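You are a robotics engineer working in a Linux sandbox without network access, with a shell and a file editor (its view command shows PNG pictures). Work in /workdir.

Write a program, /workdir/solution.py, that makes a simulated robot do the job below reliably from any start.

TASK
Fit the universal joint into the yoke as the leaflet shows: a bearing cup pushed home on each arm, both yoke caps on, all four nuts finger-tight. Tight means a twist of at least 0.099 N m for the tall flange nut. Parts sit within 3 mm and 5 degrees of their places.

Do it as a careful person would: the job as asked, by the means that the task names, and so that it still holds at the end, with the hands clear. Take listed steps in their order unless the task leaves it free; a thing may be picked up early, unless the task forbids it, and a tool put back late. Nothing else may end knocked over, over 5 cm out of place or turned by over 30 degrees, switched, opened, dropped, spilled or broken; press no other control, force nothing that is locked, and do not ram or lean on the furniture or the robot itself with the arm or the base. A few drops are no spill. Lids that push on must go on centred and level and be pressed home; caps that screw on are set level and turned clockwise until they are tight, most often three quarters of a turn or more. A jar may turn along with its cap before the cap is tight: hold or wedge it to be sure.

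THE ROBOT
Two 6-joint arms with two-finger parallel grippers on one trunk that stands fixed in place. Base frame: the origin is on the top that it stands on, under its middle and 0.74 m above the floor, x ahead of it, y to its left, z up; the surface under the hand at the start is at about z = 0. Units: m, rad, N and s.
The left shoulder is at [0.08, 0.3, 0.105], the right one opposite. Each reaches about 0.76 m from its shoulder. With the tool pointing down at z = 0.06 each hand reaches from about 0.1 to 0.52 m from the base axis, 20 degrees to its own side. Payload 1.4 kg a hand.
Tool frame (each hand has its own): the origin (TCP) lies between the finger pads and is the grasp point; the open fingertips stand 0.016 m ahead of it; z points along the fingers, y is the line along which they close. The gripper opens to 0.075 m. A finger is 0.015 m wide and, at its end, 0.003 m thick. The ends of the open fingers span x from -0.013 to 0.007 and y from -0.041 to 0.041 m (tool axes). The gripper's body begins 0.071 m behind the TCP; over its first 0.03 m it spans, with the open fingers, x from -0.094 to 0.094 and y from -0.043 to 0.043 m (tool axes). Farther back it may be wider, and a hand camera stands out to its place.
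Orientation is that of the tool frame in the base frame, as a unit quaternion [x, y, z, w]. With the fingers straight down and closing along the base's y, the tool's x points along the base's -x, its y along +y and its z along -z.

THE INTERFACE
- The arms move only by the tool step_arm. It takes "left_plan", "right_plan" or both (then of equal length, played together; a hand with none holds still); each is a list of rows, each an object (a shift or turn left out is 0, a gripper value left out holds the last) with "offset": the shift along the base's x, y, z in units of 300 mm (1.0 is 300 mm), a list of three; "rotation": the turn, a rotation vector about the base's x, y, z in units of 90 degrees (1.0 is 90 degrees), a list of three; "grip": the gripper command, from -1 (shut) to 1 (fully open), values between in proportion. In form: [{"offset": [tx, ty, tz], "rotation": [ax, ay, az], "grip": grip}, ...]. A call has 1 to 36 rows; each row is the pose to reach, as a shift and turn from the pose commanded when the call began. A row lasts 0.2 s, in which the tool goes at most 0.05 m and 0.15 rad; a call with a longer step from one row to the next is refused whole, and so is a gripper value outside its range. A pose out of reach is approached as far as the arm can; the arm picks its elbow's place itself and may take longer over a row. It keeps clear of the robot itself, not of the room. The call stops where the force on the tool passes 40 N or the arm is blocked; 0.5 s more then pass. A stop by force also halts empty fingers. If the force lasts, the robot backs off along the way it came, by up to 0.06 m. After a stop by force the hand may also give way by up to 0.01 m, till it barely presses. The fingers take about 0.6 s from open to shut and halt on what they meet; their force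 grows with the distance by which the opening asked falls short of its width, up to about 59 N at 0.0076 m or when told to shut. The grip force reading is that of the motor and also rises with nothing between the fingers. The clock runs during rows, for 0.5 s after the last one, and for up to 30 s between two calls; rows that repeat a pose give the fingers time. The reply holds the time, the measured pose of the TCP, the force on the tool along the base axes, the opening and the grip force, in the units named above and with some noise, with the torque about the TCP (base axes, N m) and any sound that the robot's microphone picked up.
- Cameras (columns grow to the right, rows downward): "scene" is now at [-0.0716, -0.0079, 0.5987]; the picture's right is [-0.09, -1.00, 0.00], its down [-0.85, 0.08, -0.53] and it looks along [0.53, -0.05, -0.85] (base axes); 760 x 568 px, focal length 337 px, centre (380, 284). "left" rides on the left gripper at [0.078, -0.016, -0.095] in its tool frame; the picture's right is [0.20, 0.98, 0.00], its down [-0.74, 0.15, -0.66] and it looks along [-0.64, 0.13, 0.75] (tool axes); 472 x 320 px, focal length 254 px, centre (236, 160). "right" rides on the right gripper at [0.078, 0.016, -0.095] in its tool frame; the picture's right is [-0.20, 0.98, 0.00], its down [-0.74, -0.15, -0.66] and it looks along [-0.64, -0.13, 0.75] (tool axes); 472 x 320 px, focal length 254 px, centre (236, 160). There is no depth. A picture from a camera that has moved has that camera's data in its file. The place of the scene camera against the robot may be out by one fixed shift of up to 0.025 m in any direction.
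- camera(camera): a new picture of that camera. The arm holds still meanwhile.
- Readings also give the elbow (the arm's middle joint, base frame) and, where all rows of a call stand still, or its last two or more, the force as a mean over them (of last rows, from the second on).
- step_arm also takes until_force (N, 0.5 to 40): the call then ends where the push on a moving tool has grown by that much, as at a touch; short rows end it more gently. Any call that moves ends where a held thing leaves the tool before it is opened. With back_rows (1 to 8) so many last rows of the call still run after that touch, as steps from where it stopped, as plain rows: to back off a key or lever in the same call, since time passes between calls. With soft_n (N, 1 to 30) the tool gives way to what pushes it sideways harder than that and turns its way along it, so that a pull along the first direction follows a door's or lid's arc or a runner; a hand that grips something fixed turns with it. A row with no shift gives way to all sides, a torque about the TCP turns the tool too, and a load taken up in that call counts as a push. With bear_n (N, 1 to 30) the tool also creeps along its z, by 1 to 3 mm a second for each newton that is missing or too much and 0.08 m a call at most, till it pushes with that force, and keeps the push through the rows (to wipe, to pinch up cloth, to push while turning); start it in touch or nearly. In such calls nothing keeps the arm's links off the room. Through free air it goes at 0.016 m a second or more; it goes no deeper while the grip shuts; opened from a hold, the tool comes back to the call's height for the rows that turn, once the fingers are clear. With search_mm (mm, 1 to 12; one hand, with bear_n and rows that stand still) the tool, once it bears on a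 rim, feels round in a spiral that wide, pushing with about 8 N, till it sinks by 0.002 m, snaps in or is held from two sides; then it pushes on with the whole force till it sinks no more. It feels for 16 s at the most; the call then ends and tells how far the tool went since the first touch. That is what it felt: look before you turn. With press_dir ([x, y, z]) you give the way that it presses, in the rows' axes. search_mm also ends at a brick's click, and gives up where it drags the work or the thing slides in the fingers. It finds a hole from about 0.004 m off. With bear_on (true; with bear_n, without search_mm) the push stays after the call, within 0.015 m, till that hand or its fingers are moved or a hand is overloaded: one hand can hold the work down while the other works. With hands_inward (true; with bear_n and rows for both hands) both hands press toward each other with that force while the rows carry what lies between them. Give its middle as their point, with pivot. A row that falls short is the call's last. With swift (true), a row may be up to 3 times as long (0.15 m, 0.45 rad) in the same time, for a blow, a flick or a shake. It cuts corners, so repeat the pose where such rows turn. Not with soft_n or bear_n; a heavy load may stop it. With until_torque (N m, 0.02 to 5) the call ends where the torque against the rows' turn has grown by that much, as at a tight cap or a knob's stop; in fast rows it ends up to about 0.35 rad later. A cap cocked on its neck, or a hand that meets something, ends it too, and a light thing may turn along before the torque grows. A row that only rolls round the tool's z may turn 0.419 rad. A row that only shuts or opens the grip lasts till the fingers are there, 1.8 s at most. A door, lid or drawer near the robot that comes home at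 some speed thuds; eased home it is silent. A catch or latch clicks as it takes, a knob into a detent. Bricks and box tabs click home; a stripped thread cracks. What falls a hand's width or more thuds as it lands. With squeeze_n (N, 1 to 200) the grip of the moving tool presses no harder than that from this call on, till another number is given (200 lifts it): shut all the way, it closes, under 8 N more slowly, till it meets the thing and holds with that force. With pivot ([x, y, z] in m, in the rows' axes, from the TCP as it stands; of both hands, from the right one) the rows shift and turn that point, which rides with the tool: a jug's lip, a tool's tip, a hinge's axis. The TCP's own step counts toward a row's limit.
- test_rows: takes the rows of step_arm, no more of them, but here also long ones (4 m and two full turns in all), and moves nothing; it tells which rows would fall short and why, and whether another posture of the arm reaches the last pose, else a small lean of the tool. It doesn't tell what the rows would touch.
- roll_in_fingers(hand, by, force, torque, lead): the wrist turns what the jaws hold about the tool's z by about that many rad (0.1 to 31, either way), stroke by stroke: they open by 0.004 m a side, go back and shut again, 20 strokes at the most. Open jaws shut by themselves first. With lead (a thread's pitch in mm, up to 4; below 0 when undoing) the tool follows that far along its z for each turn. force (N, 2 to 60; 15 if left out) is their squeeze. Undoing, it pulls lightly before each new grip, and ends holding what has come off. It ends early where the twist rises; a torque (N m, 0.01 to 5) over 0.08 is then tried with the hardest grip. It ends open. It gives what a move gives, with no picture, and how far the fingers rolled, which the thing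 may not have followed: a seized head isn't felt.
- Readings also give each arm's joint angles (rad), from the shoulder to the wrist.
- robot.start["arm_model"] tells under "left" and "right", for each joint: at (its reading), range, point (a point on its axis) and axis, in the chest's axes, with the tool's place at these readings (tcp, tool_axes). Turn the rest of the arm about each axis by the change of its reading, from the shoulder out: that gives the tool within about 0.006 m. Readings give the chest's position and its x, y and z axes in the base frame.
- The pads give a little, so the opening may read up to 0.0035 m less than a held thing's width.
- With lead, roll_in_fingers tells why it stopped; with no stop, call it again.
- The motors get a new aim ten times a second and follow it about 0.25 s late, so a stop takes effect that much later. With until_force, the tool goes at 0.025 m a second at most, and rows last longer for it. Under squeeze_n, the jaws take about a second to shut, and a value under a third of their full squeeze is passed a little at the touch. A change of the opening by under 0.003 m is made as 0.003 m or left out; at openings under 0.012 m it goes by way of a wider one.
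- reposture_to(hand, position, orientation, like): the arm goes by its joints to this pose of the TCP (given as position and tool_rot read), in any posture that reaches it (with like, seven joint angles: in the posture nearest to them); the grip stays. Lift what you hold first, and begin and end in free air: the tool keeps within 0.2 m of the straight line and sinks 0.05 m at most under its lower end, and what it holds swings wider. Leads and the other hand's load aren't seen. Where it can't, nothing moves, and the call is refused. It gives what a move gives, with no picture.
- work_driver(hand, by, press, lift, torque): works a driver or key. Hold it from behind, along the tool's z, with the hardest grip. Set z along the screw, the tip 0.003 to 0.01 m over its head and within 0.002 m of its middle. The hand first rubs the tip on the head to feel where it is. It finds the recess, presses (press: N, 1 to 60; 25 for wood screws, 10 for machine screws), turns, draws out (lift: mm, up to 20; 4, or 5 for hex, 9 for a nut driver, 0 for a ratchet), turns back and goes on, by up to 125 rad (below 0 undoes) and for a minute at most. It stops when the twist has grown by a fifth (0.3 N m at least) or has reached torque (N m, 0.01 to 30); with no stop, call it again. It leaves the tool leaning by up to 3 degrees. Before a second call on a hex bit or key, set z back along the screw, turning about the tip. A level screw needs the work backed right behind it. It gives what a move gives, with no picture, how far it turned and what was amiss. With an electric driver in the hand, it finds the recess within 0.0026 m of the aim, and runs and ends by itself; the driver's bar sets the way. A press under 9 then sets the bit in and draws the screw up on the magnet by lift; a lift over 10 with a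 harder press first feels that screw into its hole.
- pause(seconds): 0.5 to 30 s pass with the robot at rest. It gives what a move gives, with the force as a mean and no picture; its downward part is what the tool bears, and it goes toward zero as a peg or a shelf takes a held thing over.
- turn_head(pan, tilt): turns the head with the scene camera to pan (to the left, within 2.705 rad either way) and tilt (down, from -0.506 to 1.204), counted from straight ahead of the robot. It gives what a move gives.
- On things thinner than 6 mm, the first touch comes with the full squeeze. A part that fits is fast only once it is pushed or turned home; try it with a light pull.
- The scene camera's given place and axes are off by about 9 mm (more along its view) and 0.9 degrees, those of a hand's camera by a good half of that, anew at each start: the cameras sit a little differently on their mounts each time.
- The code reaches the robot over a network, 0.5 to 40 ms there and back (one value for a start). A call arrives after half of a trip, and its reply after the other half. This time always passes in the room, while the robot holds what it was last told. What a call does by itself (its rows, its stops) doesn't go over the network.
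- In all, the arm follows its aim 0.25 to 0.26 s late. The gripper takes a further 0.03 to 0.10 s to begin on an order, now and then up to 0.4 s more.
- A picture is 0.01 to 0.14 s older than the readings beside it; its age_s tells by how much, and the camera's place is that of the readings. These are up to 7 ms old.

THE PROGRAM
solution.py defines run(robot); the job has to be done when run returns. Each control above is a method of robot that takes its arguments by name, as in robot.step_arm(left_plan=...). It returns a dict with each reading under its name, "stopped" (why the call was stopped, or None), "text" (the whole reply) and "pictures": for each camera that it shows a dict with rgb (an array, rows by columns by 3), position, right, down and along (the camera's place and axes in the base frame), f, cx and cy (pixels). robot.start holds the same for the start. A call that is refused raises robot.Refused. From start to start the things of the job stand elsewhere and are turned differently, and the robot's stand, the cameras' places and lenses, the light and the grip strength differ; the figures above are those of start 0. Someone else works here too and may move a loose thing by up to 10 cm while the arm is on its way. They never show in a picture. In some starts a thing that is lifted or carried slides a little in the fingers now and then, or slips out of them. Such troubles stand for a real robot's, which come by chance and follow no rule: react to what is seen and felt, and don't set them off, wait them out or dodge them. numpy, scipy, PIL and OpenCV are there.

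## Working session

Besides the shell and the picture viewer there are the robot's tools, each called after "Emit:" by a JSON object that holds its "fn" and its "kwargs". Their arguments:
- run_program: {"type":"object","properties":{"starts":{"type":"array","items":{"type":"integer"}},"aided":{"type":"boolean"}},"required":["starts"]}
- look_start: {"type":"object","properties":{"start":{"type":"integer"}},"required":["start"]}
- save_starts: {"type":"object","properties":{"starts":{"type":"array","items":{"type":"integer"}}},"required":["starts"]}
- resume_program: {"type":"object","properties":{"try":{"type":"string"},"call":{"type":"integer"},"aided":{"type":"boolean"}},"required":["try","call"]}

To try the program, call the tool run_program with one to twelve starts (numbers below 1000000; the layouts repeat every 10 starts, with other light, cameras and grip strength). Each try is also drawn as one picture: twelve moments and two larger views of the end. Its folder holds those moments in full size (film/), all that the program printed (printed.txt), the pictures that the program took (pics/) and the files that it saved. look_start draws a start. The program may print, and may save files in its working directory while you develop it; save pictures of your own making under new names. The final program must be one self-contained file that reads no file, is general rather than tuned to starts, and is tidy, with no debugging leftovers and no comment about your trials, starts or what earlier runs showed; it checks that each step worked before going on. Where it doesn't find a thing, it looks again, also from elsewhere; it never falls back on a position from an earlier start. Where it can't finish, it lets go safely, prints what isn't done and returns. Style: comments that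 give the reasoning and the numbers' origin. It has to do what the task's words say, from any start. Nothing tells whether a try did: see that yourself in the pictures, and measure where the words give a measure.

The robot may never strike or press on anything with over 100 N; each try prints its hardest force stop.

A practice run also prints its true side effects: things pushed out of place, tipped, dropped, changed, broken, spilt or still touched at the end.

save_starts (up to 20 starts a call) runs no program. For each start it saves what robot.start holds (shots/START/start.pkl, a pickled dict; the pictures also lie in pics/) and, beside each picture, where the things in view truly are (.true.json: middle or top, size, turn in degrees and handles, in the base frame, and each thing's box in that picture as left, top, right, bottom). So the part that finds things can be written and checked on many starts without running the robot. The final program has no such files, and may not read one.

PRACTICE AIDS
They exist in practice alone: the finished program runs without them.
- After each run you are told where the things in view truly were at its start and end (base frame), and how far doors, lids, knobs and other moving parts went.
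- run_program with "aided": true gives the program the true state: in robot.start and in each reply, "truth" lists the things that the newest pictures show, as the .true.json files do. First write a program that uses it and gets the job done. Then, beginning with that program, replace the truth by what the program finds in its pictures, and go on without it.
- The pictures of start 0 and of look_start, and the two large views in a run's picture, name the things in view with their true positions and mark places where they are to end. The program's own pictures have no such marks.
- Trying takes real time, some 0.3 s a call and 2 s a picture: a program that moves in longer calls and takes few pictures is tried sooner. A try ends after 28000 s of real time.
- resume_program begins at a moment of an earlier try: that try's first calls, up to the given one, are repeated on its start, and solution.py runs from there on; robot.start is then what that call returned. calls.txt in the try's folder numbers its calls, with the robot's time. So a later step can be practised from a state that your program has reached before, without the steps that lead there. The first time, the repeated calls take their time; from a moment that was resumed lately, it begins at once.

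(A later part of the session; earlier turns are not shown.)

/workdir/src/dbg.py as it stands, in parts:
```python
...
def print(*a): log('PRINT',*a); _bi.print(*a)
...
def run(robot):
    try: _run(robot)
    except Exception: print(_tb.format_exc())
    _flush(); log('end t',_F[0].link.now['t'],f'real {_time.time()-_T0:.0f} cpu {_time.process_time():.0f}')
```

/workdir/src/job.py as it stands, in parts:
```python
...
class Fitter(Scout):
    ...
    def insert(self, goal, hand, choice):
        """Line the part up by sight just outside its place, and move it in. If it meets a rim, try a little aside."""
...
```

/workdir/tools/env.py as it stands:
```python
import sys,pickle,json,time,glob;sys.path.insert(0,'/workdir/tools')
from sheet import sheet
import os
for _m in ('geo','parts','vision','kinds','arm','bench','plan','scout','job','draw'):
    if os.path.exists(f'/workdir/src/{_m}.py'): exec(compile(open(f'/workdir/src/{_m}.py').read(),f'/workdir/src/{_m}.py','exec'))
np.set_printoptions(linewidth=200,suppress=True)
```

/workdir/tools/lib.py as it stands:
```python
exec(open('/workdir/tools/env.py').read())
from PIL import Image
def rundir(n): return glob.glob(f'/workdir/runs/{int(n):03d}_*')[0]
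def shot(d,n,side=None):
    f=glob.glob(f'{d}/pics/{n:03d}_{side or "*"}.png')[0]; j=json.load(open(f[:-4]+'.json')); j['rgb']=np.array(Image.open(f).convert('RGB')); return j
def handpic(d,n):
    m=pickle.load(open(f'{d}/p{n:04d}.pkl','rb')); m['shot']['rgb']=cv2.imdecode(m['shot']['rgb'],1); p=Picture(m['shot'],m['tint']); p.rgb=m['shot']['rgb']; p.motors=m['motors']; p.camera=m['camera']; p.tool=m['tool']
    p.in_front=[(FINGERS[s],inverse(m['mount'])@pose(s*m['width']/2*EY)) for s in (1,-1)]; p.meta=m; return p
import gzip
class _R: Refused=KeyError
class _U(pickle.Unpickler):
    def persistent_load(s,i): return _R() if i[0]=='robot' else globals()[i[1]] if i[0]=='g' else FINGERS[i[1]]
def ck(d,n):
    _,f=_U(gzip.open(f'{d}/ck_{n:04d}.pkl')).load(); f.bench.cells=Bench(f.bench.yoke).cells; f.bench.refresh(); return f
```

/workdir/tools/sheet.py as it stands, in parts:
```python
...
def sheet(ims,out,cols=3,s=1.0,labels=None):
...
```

```bash
cd /workdir; grep -v "fit YOKE" runs/031_start9/log.txt | cut -c1-210 | sed -n '1,330p' | grep -v "^\[[0-9]*\]       fit" | sed -n '20,220p'
```

```text
[18] > visit [335.2 -51.6 8.0]   t=43.7 real=36
[19]    travel ->  (0.2s) right miss[0.5 -0.3 1.0 -0.4 0.0 0.0] q=[58 20 102 47 22 -67]
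[20] > take_in  [335.2 -51.6 8.0] t=47.5 real=39
[20]    identify  [339.2 -48.3 8.0] -> spider[337.2 -50.9 12.0 0.0 0.0 80.1] truth [-0 1 0] y80.0 t0 (1.4s) 
[20] < take_in 
[20]    find spider [255.1 -156.8 0.0] -> spider[337.2 -50.9 12.0 0.0 0.0 80.1] truth [-0 1 0] y80.0 t0 (8.1s) 
[20]    pick spider[337.2 -50.9 12.0 0.0 0.0 80.1] truth [-0 1 0] y80.0 t0 -> Choice(1.0 right w=0.034 short=None grasp[-4.1 -4.1 19.6 -54.3 131.0 19.7]) (0.0s) 
[21]    travel ->  (0.1s) right miss[1.5 0.9 -0.3 -0.0 -0.5 -0.4] q=[29 33 78 74 -40 -98]
[22]    relocate -> [335.8 -50.6 9.6 0.2 0.2 80.1] (0.2s) truth [1 1 2] y80.0 t0
[23]    glide ->  (0.0s) miss[-0.9 -1.1 1.7 -0.0 -0.1 0.0] at[338.3 -56.3 42.9 -136.7 71.1 49.9] w=48.0 g=0.1 F=[-3.0, -1.0, 0.6] M=[-0.04, -0.01, 0.03]
[24]    relocate -> [335.8 -51.0 9.4 0.2 0.5 80.2] (0.2s) truth [1 1 3] y80.0 t0
[25]    glide ->  (0.0s) miss[0.6 0.2 0.0 0.1 0.2 0.3] at[339.9 -55.5 29.0 -137.0 70.8 50.7] w=48.0 g=0.0 F=[-0.3, 0.6, 1.0] M=[-0.08, -0.03, 0.01]
[26]    relocate -> [338.5 -54.5 10.4 0.0 0.6 79.7] (0.2s) truth [-1 5 2] y80.0 t0
[27]    glide ->  (0.0s) miss[-1.0 0.8 -1.8 0.3 0.3 0.2] at[341.0 -58.4 28.2 -136.5 71.6 50.7] w=48.0 g=0.1 F=[2.7, 2.1, -0.3] M=[-0.02, 0.01, 0.02]
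[28]    relocate -> [337.7 -53.0 10.0 0.2 0.6 79.6] (0.2s) truth [-1 3 2] y80.0 t0
[29]    glide ->  (0.0s) miss[0.6 0.2 -0.1 0.0 0.2 0.1] at[341.8 -57.5 29.5 -136.4 71.8 50.5] w=48.0 g=0.0 F=[-1.4, -0.7, -1.7] M=[0.02, -0.03, 0.05]
[30]    relocate -> [337.5 -53.3 10.3 0.2 0.7 80.1] (0.2s) truth [-0 4 2] y80.0 t0
[31]    open_to 0 ->  (0.0s) at[341.4 -57.5 30.1 -136.3 71.8 50.2] w=33.3 g=30.1 F=[4.4, 1.1, 0.4] M=[0.05, 0.0, 0.01]
[32]    glide ->  (0.0s) miss[1.4 -1.1 -5.3 -0.6 -0.4 -0.0] at[342.8 -58.6 59.8 -136.9 72.1 49.4] w=33.3 g=30.8 F=[1.3, -0.1, -4.4] M=[0.01, -0.02, 0.02]
[33]    watch ->  (0.1s) held[6.3 0.1 21.4 54.4 -131.3 -19.4] in yoke[-105.1 82.6 39.3 -0.8 0.6 169.6] truth [3 -0 2] y79.0 t1
[33] > put the spider t=62.3 real=54
[33]    put right [-6.2 -6.3 20.5 -54.4 131.3 19.4] 0.0343 -> Choice(0.3 right w=None short=0.0  place[0.0 0.0 0.0 0.0 0.0 90.0]) (0.0s) 
[33] > insert the spider right Choice(0.3 right w=None short=0.0  place[0.0 0.0 0.0 0.0 0.0 90.0]) t=62.3 real=54
[34]    travel ->  (1.9s) right miss[-8.4 -3.8 0.8 -0.9 1.4 -0.2] q=[30 -28 134 37 -9 -11]
[35]    watch ->  (0.1s) held[6.5 0.2 21.3 54.1 -131.0 -19.3] in yoke[5.6 -9.7 88.3 -2.7 0.4 89.8] truth [1 1 -0] y0.0 t2
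[36]    glide ->  (0.0s) miss[-0.0 -0.0 -1.2 -0.1 0.1 -0.3] at[249.0 -163.0 103.3 -53.9 131.3 19.1] w=33.3 g=30.1 F=[2.6, 2.1, -1.9] M=[-0.06, 0.04, -0.07]
[37]    watch ->  (0.1s) held[6.6 0.2 21.2 54.3 -130.9 -19.4] in yoke[-0.5 -0.8 82.8 -0.3 -0.1 89.6] truth [1 1 0] y0.0 t0
[38]    glide ->  (0.0s) miss[-0.1 -0.6 -0.9 0.1 0.1 -0.3] at[249.0 -163.5 100.6 -53.9 131.1 19.4] w=33.3 g=30.6 F=[1.3, 0.9, -2.1] M=[-0.06, 0.09, -0.01]
[39]    watch ->  (0.1s) held[6.6 0.2 21.2 54.5 -130.8 -19.2] in yoke[0.8 -0.2 80.0 -0.1 0.3 89.7] truth [0 1 0] y0.0 t0
[40]    glide ->  (0.0s) miss[-0.4 1.0 -0.8 0.0 -0.0 0.4] at[248.7 -161.8 100.7 -55.0 130.6 19.4] w=33.3 g=30.5 F=[2.5, 0.5, -1.6] M=[-0.04, 0.11, -0.01]
[41]    watch ->  (0.1s) held[6.7 0.2 21.1 54.4 -130.7 -19.4] in yoke[0.3 0.3 80.3 -0.0 0.1 89.9] truth [1 0 -0] y0.0 t0
[42]    glide ->  (0.0s) miss[-0.0 -0.6 1.2 0.1 -0.0 -0.1] at[249.1 -163.5 87.2 -54.3 130.6 19.4] w=33.3 g=30.3 F=[1.0, 0.3, -1.6] M=[-0.04, 0.1, -0.02]
[43]    watch ->  (0.1s) held[6.7 0.2 21.1 54.3 -130.7 -19.4] in yoke[0.3 -0.3 66.8 -0.1 -0.0 90.2] truth [0 0 0] y0.0 t0
[44]    glide ->  (0.0s) miss[-0.3 -0.4 1.7 -0.1 0.1 0.2] at[248.9 -163.2 87.1 -54.7 130.7 19.5] w=33.3 g=30.8 F=[1.3, -1.1, -2.3] M=[-0.06, 0.1, 0.02]
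[45]    open_to 0.0403 ->  (0.0s) at[256.1 -157.7 92.7 -53.9 128.1 19.9] w=40.3 g=0.0 F=[-2.2, -1.6, -1.2] M=[0.02, -0.03, 0.02]
[46]    glide ->  (0.0s) miss[7.8 6.0 6.3 1.3 -2.2 -0.1] at[245.5 -168.2 113.9 -53.6 128.1 19.6] w=40.3 g=0.0 F=[-0.2, 0.0, -2.0] M=[-0.02, -0.04, -0.04]
[46] > finish the spider t=78.5 real=70
[46] > check the spider t=78.5 real=70
[46] > visit [255.1 -156.8 78.0] spider[254.7 -157.1 66.6 -0.2 0.0 -89.7] truth [1 0 -1] y0.0 t0 [0.0 0.0 1000.0] t=78.5 real=70
[47]    travel ->  (0.1s) right miss[-0.4 -0.1 1.7 0.4 0.3 0.1] q=[37 -31 131 45 -5 -36]
[48]    measure -> <<run_path>.Match object at 0x7f353700a120> (0.3s) 0.77 n236 in yoke[0.3 0.5 66.4 -0.2 0.0 0.1] truth [1 0 -0] y0.0 t0
[48] > pick the cup of the first saddle t=80.8 real=74
[48] > visit [304.3 -340.7 8.0] t=80.8 real=74
[49]    travel ->  (0.3s) right miss[0.1 -0.4 0.1 -0.2 -0.1 -0.0] q=[4 5 113 62 0 -76]
[50] > take_in  [304.3 -340.7 8.0] t=86.0 real=78
[50]    identify  [300.9 -350.2 8.0] -> cup[288.2 -360.0 21.3 0.0 0.0 1.9] truth [1 3 1] y-86.0 t90 (1.3s) 
[50] < take_in 
[50]    find cup [255.1 -156.8 0.0] -> cup[288.2 -360.0 21.3 0.0 0.0 1.9] truth [1 3 1] y-86.0 t90 (2.1s) 
[50]    pick cup[288.2 -360.0 21.3 0.0 0.0 1.9] truth [1 3 1] y-86.0 t90 -> Choice(1.8 right w=0.027 short=None grasp[-14.0 0.0 9.2 0.0 140.0 0.0]) (0.1s) 
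[51]    travel ->  (0.1s) right miss[-0.5 -1.5 -0.4 -0.7 0.3 0.3] q=[-16 -29 146 25 -11 -15]
[52]    relocate -> [292.8 -359.1 21.1 -0.0 0.1 3.7] (0.2s) truth [-4 2 1] y-86.0 t90
[53]    glide ->  (0.0s) miss[-0.2 1.6 0.3 0.3 -0.1 -0.3] at[278.6 -358.4 42.6 -4.0 139.9 1.8] w=41.0 g=0.1 F=[-1.5, 1.6, -0.5] M=[-0.02, 0.03, -0.05]
[54]    relocate -> [292.5 -358.1 21.7 0.0 -0.2 4.0] (0.1s) truth [-3 1 0] y-86.0 t90
[55]    glide ->  (0.0s) miss[-1.0 -0.2 -0.0 0.1 -0.0 0.0] at[277.5 -359.3 30.9 -4.9 139.7 1.9] w=41.0 g=0.0 F=[2.2, 0.8, 1.7] M=[-0.01, 0.08, -0.03]
[56]    relocate -> [295.2 -360.1 20.4 0.0 0.1 -5.0] (0.1s) truth [-6 3 2] y-86.0 t90
[57]    glide ->  (0.0s) miss[0.1 0.5 -0.8 0.2 0.2 0.5] at[281.3 -358.4 28.8 5.6 140.2 -1.8] w=41.0 g=0.2 F=[1.6, -1.6, 0.4] M=[0.03, 0.02, 0.07]
[58]    relocate -> [293.7 -361.4 20.4 0.0 0.3 -15.6] (0.1s) truth [-5 5 2] y-86.0 t90
[59]    glide ->  (0.0s) miss[1.2 0.3 0.4 -0.2 -0.2 0.0] at[281.5 -357.3 30.1 18.9 138.9 -7.0] w=41.0 g=0.1 F=[-2.0, -1.3, -0.3] M=[0.02, 0.0, 0.02]
[60]    relocate -> [277.1 -357.9 21.7 0.0 0.1 -17.4] (0.1s) truth [12 1 0] y-86.0 t90
[61]    open_to 0 ->  (0.0s) at[281.6 -357.2 30.5 18.6 139.0 -7.0] w=29.8 g=30.5 F=[-1.0, -1.3, 0.0] M=[0.06, 0.01, 0.14]
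[62]    open_to 0.0410 ->  (0.0s) at[281.5 -357.8 30.4 18.9 138.9 -7.2] w=40.7 g=0.0 F=[-1.4, 0.7, -0.5] M=[0.01, -0.01, 0.02]
[63]    glide ->  (0.0s) miss[1.9 0.5 0.3 -0.2 -0.4 0.1] at[266.8 -352.9 52.2 18.9 138.7 -7.0] w=40.7 g=0.1 F=[-0.6, -0.7, -2.8] M=[0.01, -0.05, 0.08]
[63] PRINT Working on the cup of the first saddle: the fingers did not close on the cup as they should.
[63] > pick the cup of the first saddle t=103.6 real=95
[63]    find cup [255.1 -156.8 0.0] -> cup[277.1 -357.9 21.3 0.0 0.0 -17.4] truth [12 1 -0] y-86.0 t90 (0.0s) 
[63]    pick cup[277.1 -357.9 21.3 0.0 0.0 -17.4] truth [12 1 -0] y-86.0 t90 -> Choice(2.4 right w=0.027 short=None grasp[-15.5 0.0 7.7 0.0 130.0 0.0]) (0.1s) 
[64]    travel ->  (0.1s) right miss[0.4 -1.2 0.4 0.1 0.4 -0.1] q=[-5 -43 157 17 10 8]
[65]    relocate -> [291.8 -358.2 22.7 -0.0 -0.0 -4.5] (0.1s) truth [-3 1 -2] y-86.0 t90
[65] > pick the cup of the first saddle t=106.1 real=97
[65]    find cup [255.1 -156.8 0.0] -> cup[291.8 -358.2 21.3 0.0 0.0 -4.5] truth [-3 1 -0] y-86.0 t90 (0.0s) 
[65]    pick cup[291.8 -358.2 21.3 0.0 0.0 -4.5] truth [-3 1 -0] y-86.0 t90 -> Choice(2.9 right w=0.027 short=None grasp[-15.5 0.0 7.7 0.0 130.0 0.0]) (0.1s) 
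[66]    travel ->  (0.1s) right miss[-2.1 0.4 -1.6 -0.1 0.3 -0.4] q=[-13 -39 156 14 -6 -5]
[67]    relocate -> [292.1 -358.5 22.5 0.0 -0.2 1.9] (0.1s) truth [-3 2 -2] y-86.0 t90
[68]    glide ->  (0.0s) miss[1.2 -1.0 1.6 0.2 -0.2 -0.3] at[277.7 -360.1 43.8 -1.7 129.6 1.0] w=40.7 g=0.2 F=[-0.2, 0.7, 3.1] M=[0.03, 0.04, -0.04]
[69]    relocate -> [294.5 -359.2 22.1 0.0 0.1 0.9] (0.1s) truth [-5 2 -1] y-86.0 t90
[70]    glide ->  (0.0s) miss[-0.4 0.1 -1.1 -0.2 0.0 0.7] at[278.6 -359.3 28.7 -2.0 130.1 0.6] w=40.7 g=0.1 F=[1.2, -2.9, 0.0] M=[0.03, 0.03, 0.03]
[71]    relocate -> [295.1 -359.4 21.5 0.0 0.2 0.1] (0.1s) truth [-6 3 -0] y-86.0 t90
[72]    glide ->  (0.0s) miss[-0.4 1.0 0.3 0.4 -0.2 0.2] at[279.2 -358.4 29.5 -0.2 129.9 0.6] w=40.7 g=0.0 F=[1.5, -2.9, -0.4] M=[-0.01, 0.05, 0.02]
[73]    relocate -> [296.6 -359.5 21.8 0.0 0.2 -1.5] (0.1s) truth [-7 3 -1] y-86.0 t90
[74]    glide ->  (0.0s) miss[0.2 -0.0 -0.7 -0.2 -0.1 -0.3] at[281.4 -359.1 28.8 1.9 130.1 -1.2] w=40.7 g=0.0 F=[-2.7, -0.4, 0.0] M=[0.01, 0.06, 0.03]
[75]    relocate -> [296.3 -360.3 21.5 0.0 0.1 -3.4] (0.1s) truth [-7 4 -1] y-86.0 t90
[76]    open_to 0 ->  (0.0s) at[281.7 -358.8 29.0 1.8 130.3 -1.2] w=27.4 g=32.3 F=[2.3, -1.3, -1.1] M=[0.04, -0.02, 0.03]
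[77]    open_to 0.0410 ->  (0.0s) at[282.0 -358.9 29.7 2.2 130.2 -1.3] w=41.4 g=0.2 F=[-0.9, 0.7, -1.2] M=[-0.04, 0.04, 0.06]
[78]    glide ->  (0.0s) miss[3.0 0.3 0.0 -0.3 -0.2 -0.8] at[265.1 -358.3 48.8 2.5 130.0 -1.6] w=41.4 g=0.0 F=[1.1, 1.2, -3.0] M=[-0.03, -0.04, -0.04]
[78] PRINT Working on the cup of the first saddle: the fingers did not close on the cup as they should.
[78] > pick the cup of the first saddle t=117.7 real=109
[78]    find cup [255.1 -156.8 0.0] -> cup[296.3 -360.3 21.3 0.0 0.0 -3.4] truth [-7 3 -0] y-89.0 t90 (0.0s) 
[78]    pick cup[296.3 -360.3 21.3 0.0 0.0 -3.4] truth [-7 3 -0] y-89.0 t90 -> Choice(3.9 right w=0.027 short=None grasp[-15.6 0.0 9.2 0.0 150.0 0.0]) (0.1s) 
[79]    travel ->  (0.1s) right miss[-1.9 0.8 1.2 0.5 -0.2 0.5] q=[-12 -20 137 34 -5 -8]
[80]    relocate -> [290.9 -359.1 19.9 -0.0 -0.0 -5.6] (0.1s) truth [-2 1 1] y-89.0 t90
[81]    glide ->  (0.0s) miss[-0.5 0.1 0.1 -0.1 0.2 -0.0] at[274.9 -357.5 41.2 7.4 150.1 -2.1] w=41.4 g=0.1 F=[-2.2, 0.1, 1.0] M=[0.0, 0.02, 0.03]
[82]    relocate -> [290.7 -359.4 20.1 0.0 0.1 -0.4] (0.1s) truth [-2 2 1] y-89.0 t90
[83]    glide ->  (0.0s) miss[0.6 -1.1 0.0 -0.2 -0.0 -0.6] at[275.7 -360.4 29.4 1.4 150.1 -0.6] w=41.4 g=0.2 F=[-1.4, 0.9, 1.6] M=[-0.01, 0.05, -0.09]
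[84]    relocate -> [291.0 -360.0 20.2 0.0 0.0 0.8] (0.2s) truth [-2 2 1] y-89.0 t90
[85]    open_to 0 ->  (0.0s) at[275.7 -360.3 28.8 0.7 150.4 -0.3] w=27.2 g=32.7 F=[-3.4, 1.8, -0.2] M=[-0.1, -0.11, 0.01]
[86]    open_to 0.0410 ->  (0.0s) at[275.7 -360.2 28.5 0.7 150.2 -0.6] w=41.2 g=0.0 F=[2.7, -0.4, 0.4] M=[0.04, 0.04, 0.0]
[87]    glide ->  (0.0s) miss[0.8 -0.8 -2.2 -0.4 -0.0 -0.2] at[263.4 -360.0 51.9 0.7 150.1 -0.8] w=41.2 g=0.1 F=[0.9, 0.1, -2.7] M=[-0.04, -0.05, -0.05]
[87] PRINT Working on the cup of the first saddle: the fingers did not close on the cup as they should.
[87] > pick the cup of the first saddle t=128.0 real=118
[87]    find cup [255.1 -156.8 0.0] -> cup[291.0 -360.0 21.3 0.0 0.0 0.8] truth [-2 1 -0] y-89.0 t90 (0.0s) 
[87]    pick cup[291.0 -360.0 21.3 0.0 0.0 0.8] truth [-2 1 -0] y-89.0 t90 -> Choice(4.9 right w=0.027 short=None grasp[-13.7 -2.8 10.4 7.9 129.1 17.0]) (2.3s) 
[88]    travel ->  (0.1s) right miss[-0.3 -0.5 1.8 -0.0 0.1 -0.2] q=[-30 -31 151 17 -32 -11]
[89]    relocate -> [291.8 -360.3 20.9 -0.0 0.0 2.1] (0.2s) truth [-3 2 0] y-89.0 t90
[90]    glide ->  (0.0s) miss[0.1 0.2 1.1 0.1 -0.3 0.0] at[278.3 -363.4 44.4 5.6 129.1 18.3] w=41.2 g=0.1 F=[-1.0, 1.4, 0.0] M=[0.01, -0.01, -0.05]
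[91]    relocate -> [292.6 -360.6 21.0 0.0 -0.0 5.0] (0.1s) truth [-4 2 -0] y-89.0 t90
[92]    glide ->  (0.0s) miss[-0.6 0.1 -1.0 0.2 0.3 0.2] at[278.6 -364.5 30.5 2.2 129.9 20.1] w=41.2 g=0.0 F=[-0.1, -0.1, 1.4] M=[0.03, 0.03, -0.05]
[93]    relocate -> [291.6 -360.7 20.9 -0.0 0.2 -0.6] (0.1s) truth [-2 2 0] y-89.0 t90
[94]    glide ->  (0.0s) miss[0.7 1.1 -0.0 -0.0 -0.1 0.4] at[278.5 -362.3 31.4 8.1 129.2 16.9] w=41.2 g=0.0 F=[0.2, -0.8, 1.2] M=[0.04, 0.02, 0.04]
[95]    relocate -> [293.8 -359.8 21.4 0.0 0.2 -0.7] (0.1s) truth [-5 1 -0] y-89.0 t90
[96]    glide ->  (0.0s) miss[-0.0 -0.8 -0.2 0.2 -0.1 -0.3] at[280.0 -363.2 31.7 9.1 129.0 16.7] w=41.2 g=0.0 F=[-0.5, -0.5, 1.1] M=[0.02, -0.05, 0.03]
[97]    relocate -> [293.9 -360.5 21.5 -0.0 0.0 -0.1] (0.1s) truth [-5 2 -1] y-89.0 t90
[98]    open_to 0 ->  (0.0s) at[282.5 -362.9 34.5 8.5 128.4 16.2] w=25.3 g=30.0 F=[1.5, -2.1, 0.2] M=[0.0, -0.07, 0.04]
[99]    glide ->  (0.0s) miss[-2.4 -0.5 -3.9 0.3 1.0 -0.3] at[280.2 -363.4 65.6 9.3 129.3 16.3] w=25.3 g=30.6 F=[1.1, 0.1, -1.8] M=[0.01, -0.07, 0.05]
[100]    watch ->  (0.1s) held[3.0 -0.2 17.9 -8.6 -125.4 -15.9] in yoke[203.6 36.6 52.2 -2.8 3.4 90.1] truth [-4 2 -0] y-90.0 t90
[100] > put the cup of the first saddle t=143.6 real=135
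[100]    put right [-12.7 -3.0 12.6 8.6 125.4 15.9] 0.0263 -> Choice(1.1 right w=None short=0.009000000000000001  place[0.0 0.0 0.0 -15.0 0.0 0.0]) (0.0s) 
[100] > insert the cup of the first saddle right Choice(1.1 right w=None short=0.009000000000000001  place[0.0 0.0 0.0 -15.0 0.0 0.0]) t=143.6 real=135
[101]    travel ->  (0.2s) right miss[-0.6 -1.5 -0.9 -0.3 0.2 0.2] q=[-7 -4 127 65 -53 -101]
[102]    watch ->  (0.1s) held[3.8 -0.1 18.0 -9.3 -121.3 -15.2] in yoke[64.3 -0.8 66.0 6.6 24.0 -176.9] truth [3 -2 1] y-1.0 t94
[103]    glide ->  (0.0s) miss[-0.0 -0.7 0.7 -0.1 -0.3 0.3] at[255.1 -226.2 79.7 -92.0 91.9 50.2] w=25.3 g=30.4 F=[-1.1, 2.3, -0.3] M=[-0.04, 0.01, 0.03]
[104]    watch ->  (0.1s) held[3.6 -0.4 18.3 -9.4 -118.4 -14.9] in yoke[56.7 0.3 66.4 4.8 24.4 -177.4] truth [3 -0 2] y-2.0 t98
[104] > put the cup of the first saddle t=149.0 real=141
[104]    put right [-14.2 -2.6 11.8 9.4 118.4 14.9] 0.0263 -> Choice(1.0 right w=None short=0.009000000000000001  place[0.0 0.0 0.0 -15.0 0.0 0.0]) (0.0s) 
[104] > insert the cup of the first saddle right Choice(1.0 right w=None short=0.009000000000000001  place[0.0 0.0 0.0 -15.0 0.0 0.0]) t=149.0 real=141
[105]    travel ->  (0.1s) right miss[0.0 0.1 -0.2 -0.0 0.3 -0.3] q=[-11 0 127 70 -59 -110]
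[106]    watch ->  (0.1s) held[3.7 -0.3 18.4 -9.4 -117.5 -14.9] in yoke[66.6 0.9 66.4 -0.6 -23.9 178.1] truth [2 3 2] y-3.0 t101
[107]    glide ->  (0.0s) miss[0.2 -0.2 0.9 -0.2 -0.5 0.2] at[255.1 -226.8 79.2 -89.8 89.1 52.6] w=25.3 g=30.0 F=[-1.1, -0.3, 0.1] M=[-0.09, 0.03, 0.03]
[108]    watch ->  (0.1s) held[4.1 -0.5 17.9 -9.0 -117.1 -15.1] in yoke[55.3 1.8 67.7 0.9 24.1 -177.5] truth [0 1 1] y-3.0 t101
[109]    glide ->  (0.0s) miss[0.2 -0.1 -0.7 -0.0 -0.0 0.2] at[255.1 -223.3 77.6 -89.6 88.8 53.6] w=25.3 g=30.2 F=[2.4, -3.2, -0.3] M=[-0.06, 0.01, 0.04]
[110]    watch ->  (0.1s) held[3.9 -0.2 17.8 -8.6 -118.9 -15.4] in yoke[48.9 0.7 66.2 2.4 -23.2 177.3] truth [0 -2 1] y-4.0 t102
[111]    glide ->  (0.0s) miss[0.4 1.5 2.0 1.0 0.2 -0.7] at[255.6 -221.3 80.5 -89.5 90.0 52.9] w=25.3 g=29.9 F=[-0.1, 0.5, -3.3] M=[0.03, -0.04, 0.01]
[112]    watch ->  (0.1s) held[4.0 -0.4 17.6 -8.4 -118.5 -15.5] in yoke[50.0 0.8 68.2 0.6 -23.2 177.4] truth [0 -2 1] y-4.0 t101
[113]    glide ->  (0.0s) miss[0.8 0.2 -0.0 0.1 -0.3 -0.0] at[255.9 -222.4 78.4 -90.9 89.4 52.6] w=25.3 g=29.7 F=[-1.6, 1.3, -0.1] M=[0.04, 0.0, -0.03]
[114]    watch ->  (0.1s) held[3.9 -0.5 18.0 -9.2 -118.2 -15.1] in yoke[51.8 0.5 66.5 0.3 23.8 -178.1] truth [0 -2 2] y-2.0 t101
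[115]    glide ->  (0.0s) miss[-0.7 -1.0 -2.3 -0.5 -0.1 0.7] at[254.1 -213.6 76.0 -90.9 89.7 52.6] w=25.3 g=30.0 F=[-3.4, 0.2, -0.7] M=[-0.02, -0.05, -0.01]
[116]    watch ->  (0.1s) held[3.9 -0.2 18.2 -8.6 -117.5 -15.4] in yoke[42.9 -0.9 63.7 1.7 23.6 -178.2] truth [1 -3 1] y-2.0 t101
[117]    glide ->  (0.0s) miss[-0.9 -2.0 -2.3 -0.9 0.3 0.0] at[254.4 -213.4 76.1 -90.7 89.9 53.1] w=25.3 g=30.2 F=[-1.9, 0.1, 0.8] M=[-0.1, -0.02, 0.02]
[118]    open_to 0.0323 ->  (0.0s) at[254.2 -213.2 75.7 -90.7 89.9 53.5] w=32.3 g=0.0 F=[-2.9, 0.8, 0.5] M=[-0.07, 0.01, 0.05]
[119]    glide ->  (0.0s) miss[0.5 0.5 0.0 -0.0 0.1 -0.1] at[255.8 -232.9 93.3 -90.0 89.2 53.4] w=32.3 g=0.1 F=[-3.2, 2.3, -0.4] M=[0.02, -0.01, -0.04]
[119] > finish the cup of the first saddle t=161.3 real=156
[119] > check the cup of the first saddle t=161.3 real=156
[119] > visit [255.4 -189.2 78.3] cup[254.5 -199.4 63.7 -0.5 1.0 90.1] truth [1 -3 1] y-2.0 t101 [1.0 -1000.0 0.0] t=161.3 real=156
[120]    travel ->  (0.1s) right miss[-1.9 -0.1 -0.8 0.4 0.2 0.2] q=[8 -7 112 66 -18 29]
[121]    measure -> <<run_path>.Match object at 0x7f353700a120> (0.2s) 0.61 n96 in yoke[47.7 -0.7 66.4 2.6 0.0 179.4] truth [1 2 -1] y-2.0 t101
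[121] > push the cup of the first saddle 8 t=166.6 real=160
[122]    travel ->  (0.1s) right miss[0.1 5.8 5.8 2.1 -0.4 0.5] q=[4 -27 141 34 -25 4]
[124]    glide ->  (0.0s) miss[-0.3 -5.4 -5.7 -1.8 0.3 -0.5] at[248.5 -232.2 72.3 -8.7 147.7 30.2] w=0.0 g=8.4 F=[1.8, -0.8, 1.0] M=[0.04, 0.04, 0.0]
[125]    glide ->  (0.0s) miss[-0.9 -6.5 -5.8 -1.8 0.3 -0.4] at[247.9 -212.8 72.1 -8.9 147.7 30.2] w=0.0 g=8.4 F=[2.1, -0.8, 0.4] M=[0.0, 0.03, 0.02]
[126]    press ->  (0.0s) miss[-1.7 5.4 -0.6 1.8 0.7 0.7] at[247.1 -200.8 77.3 -8.9 147.0 35.3] w=0.0 g=7.9 F=[2.4, -3.3, 0.6] M=[-0.02, 0.02, 0.03]
[127]    glide ->  (0.0s) miss[1.6 -5.2 -5.1 -1.7 -0.1 -0.6] at[250.4 -232.0 72.8 -8.7 147.3 30.2] w=0.0 g=8.6 F=[0.4, -0.3, 0.0] M=[0.03, -0.04, 0.0]
[127] > finish the cup of the first saddle t=176.2 real=167
[127] > check the cup of the first saddle t=176.2 real=167
[127] > visit [255.5 -188.9 78.3] cup[255.5 -188.9 66.3 0.0 0.0 90.1] truth [-3 -15 -47] y-67.0 t180 [1.0 -1000.0 0.0] t=176.2 real=167
[128]    travel ->  (0.1s) right miss[-0.7 -1.2 -0.0 0.1 0.0 0.4] q=[8 -7 112 66 -18 29]
[129]    measure -> <<run_path>.Match object at 0x7f353700a270> (0.2s) 0.53 n100 in yoke[50.2 -1.6 66.2 -0.6 -0.0 -179.3] truth [-1 3 -47] y-67.0 t180
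[129] > push the cup of the first saddle 13 t=178.8 real=170
[130]    travel ->  (0.1s) right miss[-0.5 -0.6 -0.7 -0.5 0.4 -0.4] q=[-17 -5 138 39 -55 3]
[132]    glide ->  (0.0s) miss[0.5 0.3 0.3 -0.4 0.2 0.5] at[256.7 -235.8 74.1 19.7 146.9 75.8] w=0.0 g=4.8 F=[2.3, -2.6, -0.4] M=[-0.03, 0.01, -0.01]
[133]    glide ->  (0.0s) miss[-0.5 0.4 1.2 0.6 -0.2 0.5] at[255.6 -212.4 75.0 19.5 146.0 77.1] w=0.0 g=5.2 F=[2.1, -3.4, 0.2] M=[0.02, -0.02, 0.02]
[134]    press ->  (0.0s) miss[-4.9 6.2 6.3 3.0 1.7 0.8] at[251.3 -206.7 80.1 21.1 146.3 80.7] w=0.0 g=5.1 F=[-0.4, -7.4, -1.9] M=[-0.2, -0.02, -0.01]
[135]    glide ->  (0.0s) miss[0.8 2.6 1.6 0.8 -0.0 0.4] at[256.9 -233.4 75.3 19.8 146.0 77.3] w=0.0 g=4.6 F=[-1.5, 2.2, -0.2] M=[0.03, -0.06, -0.01]
[135] > finish the cup of the first saddle t=189.4 real=177
[135] > check the cup of the first saddle t=189.4 real=177
[135] > visit [255.0 -188.7 78.3] cup[255.0 -188.7 66.3 0.0 0.0 90.1] truth [-3 -15 -47] y-67.0 t180 [1.0 -1000.0 0.0] t=189.4 real=177
[136]    travel ->  (0.2s) right miss[-0.8 -0.9 -1.9 -0.4 -0.2 0.2] q=[8 -7 112 65 -17 29]
[137]    measure -> <<run_path>.Match object at 0x7f353700a3c0> (0.2s) 0.77 n69 in yoke[33.6 -2.6 66.4 -1.5 0.0 -179.5] truth [-0 -13 -47] y-67.0 t180
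[137] > push the cup of the first saddle 18 t=192.0 real=179
[138]    travel ->  (0.1s) right miss[0.5 -1.5 0.2 -0.6 0.5 -0.3] q=[-14 -7 140 34 -54 9]
[140]    glide ->  (0.0s) miss[-0.3 -0.2 -0.8 0.2 -0.3 0.3] at[255.2 -219.7 73.0 19.6 146.0 76.4] w=0.0 g=9.9 F=[1.1, -1.7, 0.9] M=[-0.07, -0.02, 0.0]
[141]    glide ->  (0.0s) miss[-0.9 1.2 0.8 0.5 -0.2 0.4] at[254.6 -211.4 74.6 19.6 146.0 76.9] w=0.0 g=9.5 F=[3.0, -3.2, -0.8] M=[0.05, 0.0, 0.0]
[142]    press ->  (0.0s) miss[-5.4 8.8 12.6 5.1 1.6 0.5] at[250.0 -203.8 86.4 21.7 144.8 83.4] w=0.0 g=9.7 F=[1.0, -13.0, 3.6] M=[-0.21, -0.06, 0.01]
[143]    glide ->  (0.0s) miss[-0.8 1.2 2.0 0.9 0.3 0.2] at[254.7 -218.3 75.8 20.3 146.0 77.5] w=0.0 g=9.9 F=[-2.8, 2.0, -1.2] M=[0.06, 0.01, -0.01]
[143] > finish the cup of the first saddle t=201.2 real=186
[143] > check the cup of the first saddle t=201.2 real=186
[143] > visit [254.3 -188.5 78.3] cup[254.3 -188.5 66.3 0.0 0.0 90.1] truth [-2 -15 -47] y-67.0 t180 [1.0 -1000.0 0.0] t=201.2 real=186
[144]    travel ->  (0.1s) right miss[0.3 -0.9 -1.2 -0.3 -0.4 0.9] q=[8 -7 112 65 -17 29]
[145]    measure -> <<run_path>.Match object at 0x7f353700a350> (0.2s) 0.75 n68 in yoke[33.7 -2.6 66.4 -1.3 -0.0 -179.6] truth [-0 -13 -47] y-67.0 t180
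[145] > pick the cup of the second saddle t=203.6 real=190
[145] > visit [291.7 -305.8 8.0] t=203.6 real=190
[146]    travel ->  (0.1s) right miss[-1.7 0.1 1.2 0.2 0.2 -0.2] q=[-5 9 108 63 -0 35]
[147] > take_in  [291.7 -305.8 8.0] t=207.2 real=193
[147]    identify  [306.9 -318.9 8.0] -> cup[288.8 -303.0 21.3 0.0 0.0 1.8] truth [2 1 1] y-88.0 t90 (1.5s) 
[147] < take_in 
[147]    find cup [255.1 -156.8 0.0] -> cup[288.8 -303.0 21.3 0.0 0.0 1.8] truth [2 1 1] y-88.0 t90 (2.1s) 
[147]    pick cup[288.8 -303.0 21.3 0.0 0.0 1.8] truth [2 1 1] y-88.0 t90 -> Choice(5.1 right w=0.027 short=None grasp[-2.6 0.0 11.8 0.0 170.0 0.0]) (2.3s) 
[148]    travel ->  (0.1s) right miss[1.5 0.8 -0.8 -0.2 -0.2 -0.6] q=[2 -1 117 53 0 1]
[149]    relocate -> [289.9 -302.1 20.0 -0.0 0.2 2.8] (0.1s) truth [1 0 2] y-88.0 t90
[150]    glide ->  (0.0s) miss[-0.1 -0.8 1.0 -0.3 -0.2 -0.2] at[287.2 -303.0 44.8 -3.9 169.9 -0.1] w=40.5 g=0.1 F=[-0.4, -1.1, 2.4] M=[0.0, 0.0, -0.04]
[151]    relocate -> [290.4 -302.0 19.7 -0.0 0.4 1.9] (0.1s) truth [1 0 2] y-88.0 t90
[152]    glide ->  (0.0s) miss[1.1 -0.7 -0.1 -0.1 -0.2 0.8] at[289.0 -302.7 31.4 -3.9 170.1 0.2] w=40.5 g=0.0 F=[0.0, -0.3, 2.1] M=[-0.03, 0.04, -0.02]
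[153]    relocate -> [290.6 -302.1 19.5 -0.0 0.5 1.4] (0.1s) truth [1 0 2] y-88.0 t90
[154]    glide ->  (0.0s) miss[-0.1 -0.2 -1.0 0.3 -0.1 -0.2] at[288.0 -302.4 30.4 -1.7 170.4 0.6] w=40.5 g=0.0 F=[1.0, 1.2, 1.4] M=[-0.02, 0.02, 0.02]
[155]    relocate -> [290.0 -303.0 19.4 -0.0 0.6 2.0] (0.1s) truth [1 1 3] y-88.0 t90
[156]    glide ->  (0.0s) miss[-0.1 1.2 -0.3 0.1 0.2 -0.4] at[287.4 -301.8 31.0 -2.4 170.7 0.4] w=40.5 g=0.0 F=[2.6, 0.0, -0.2] M=[0.01, 0.05, -0.02]
[157]    relocate -> [290.2 -302.3 19.6 -0.0 0.5 1.7] (0.1s) truth [1 1 2] y-88.0 t90
[158]    open_to 0 ->  (0.0s) at[287.3 -302.0 30.8 -2.8 170.9 0.2] w=26.0 g=32.5 F=[0.4, -0.3, 0.3] M=[0.0, 0.03, -0.01]
[159]    glide ->  (0.0s) miss[0.2 0.1 -0.7 0.0 -0.0 0.0] at[287.6 -301.9 65.1 -2.8 170.8 0.2] w=26.0 g=32.3 F=[0.2, -0.3, -2.8] M=[0.02, -0.01, 0.03]
[160]    watch ->  (0.1s) held[-1.7 -0.3 12.8 0.3 -168.8 -0.0] in yoke[145.4 36.0 52.8 -1.6 1.6 91.6] truth [-1 1 3] y-88.0 t90
[160] > put the cup of the second saddle t=223.2 real=211
[160]    pick cup[172.0 -40.0 13.5 0.0 0.0 150.0] truth [80 -164 6] y-67.0 t180 -> Choice(1.8 right w=0.027 short=None grasp[-7.6 0.0 13.0 179.3 -0.0 -15.7]) (0.3s) 
[160]    put right [-4.1 0.3 12.2 -0.3 168.8 0.0] 0.0270 -> Choice(4.6 right w=None short=None  place[172.0 -40.0 13.5 0.0 0.0 150.0]) (0.3s) 
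```

```bash
cd /workdir; cat > tools/ds.py <<'E'
import sys,glob,cv2
sys.path.insert(0,'/workdir/tools');from sheet import sheet
# ds.py run[_start] 'lo-hi,n,...' cols scale [crop]
r=sys.argv[1].split('_'); d=glob.glob(f'/workdir/runs/{int(r[0]):03d}_start'+(r[1] if r[1:] else '*'))[0]
fs=[]
for part in sys.argv[2].split(','):
    lo,hi=(part.split('-')*2)[:2] if '-' not in part else part.split('-')
    fs+=[f for f in sorted(glob.glob(d+'/d[0-9]*.jpg')) if int(lo)<=int(f.split('/')[-1][1:5])<=int(hi)]
ims=[cv2.imread(f)[:,:,::-1] for f in fs]
lab=None
if len(sys.argv)>5:
    c=eval(sys.argv[5]);ims=[i[c[1]:c[3],c[0]:c[2]] for i in ims];lab=[f.split('/')[-1][1:-4] for f in fs]
sheet(ims,'/workdir/v/a.png',int(sys.argv[3]),float(sys.argv[4]),lab);print(len(ims))
E
sed -i "s|^def rundir(n).*|def rundir(n):\n    r=str(n).split('_'); return glob.glob(f'/workdir/runs/{int(r[0]):03d}_start'+(r[1] if r[1:] else '*'))[0]|" tools/lib.py
python3 tools/ds.py 31_9 '50-60,73,84,97,100,102,114,116,121,123,129,137,145' 4 0.72 '(200,0,800,400)'
```

```text
18
```

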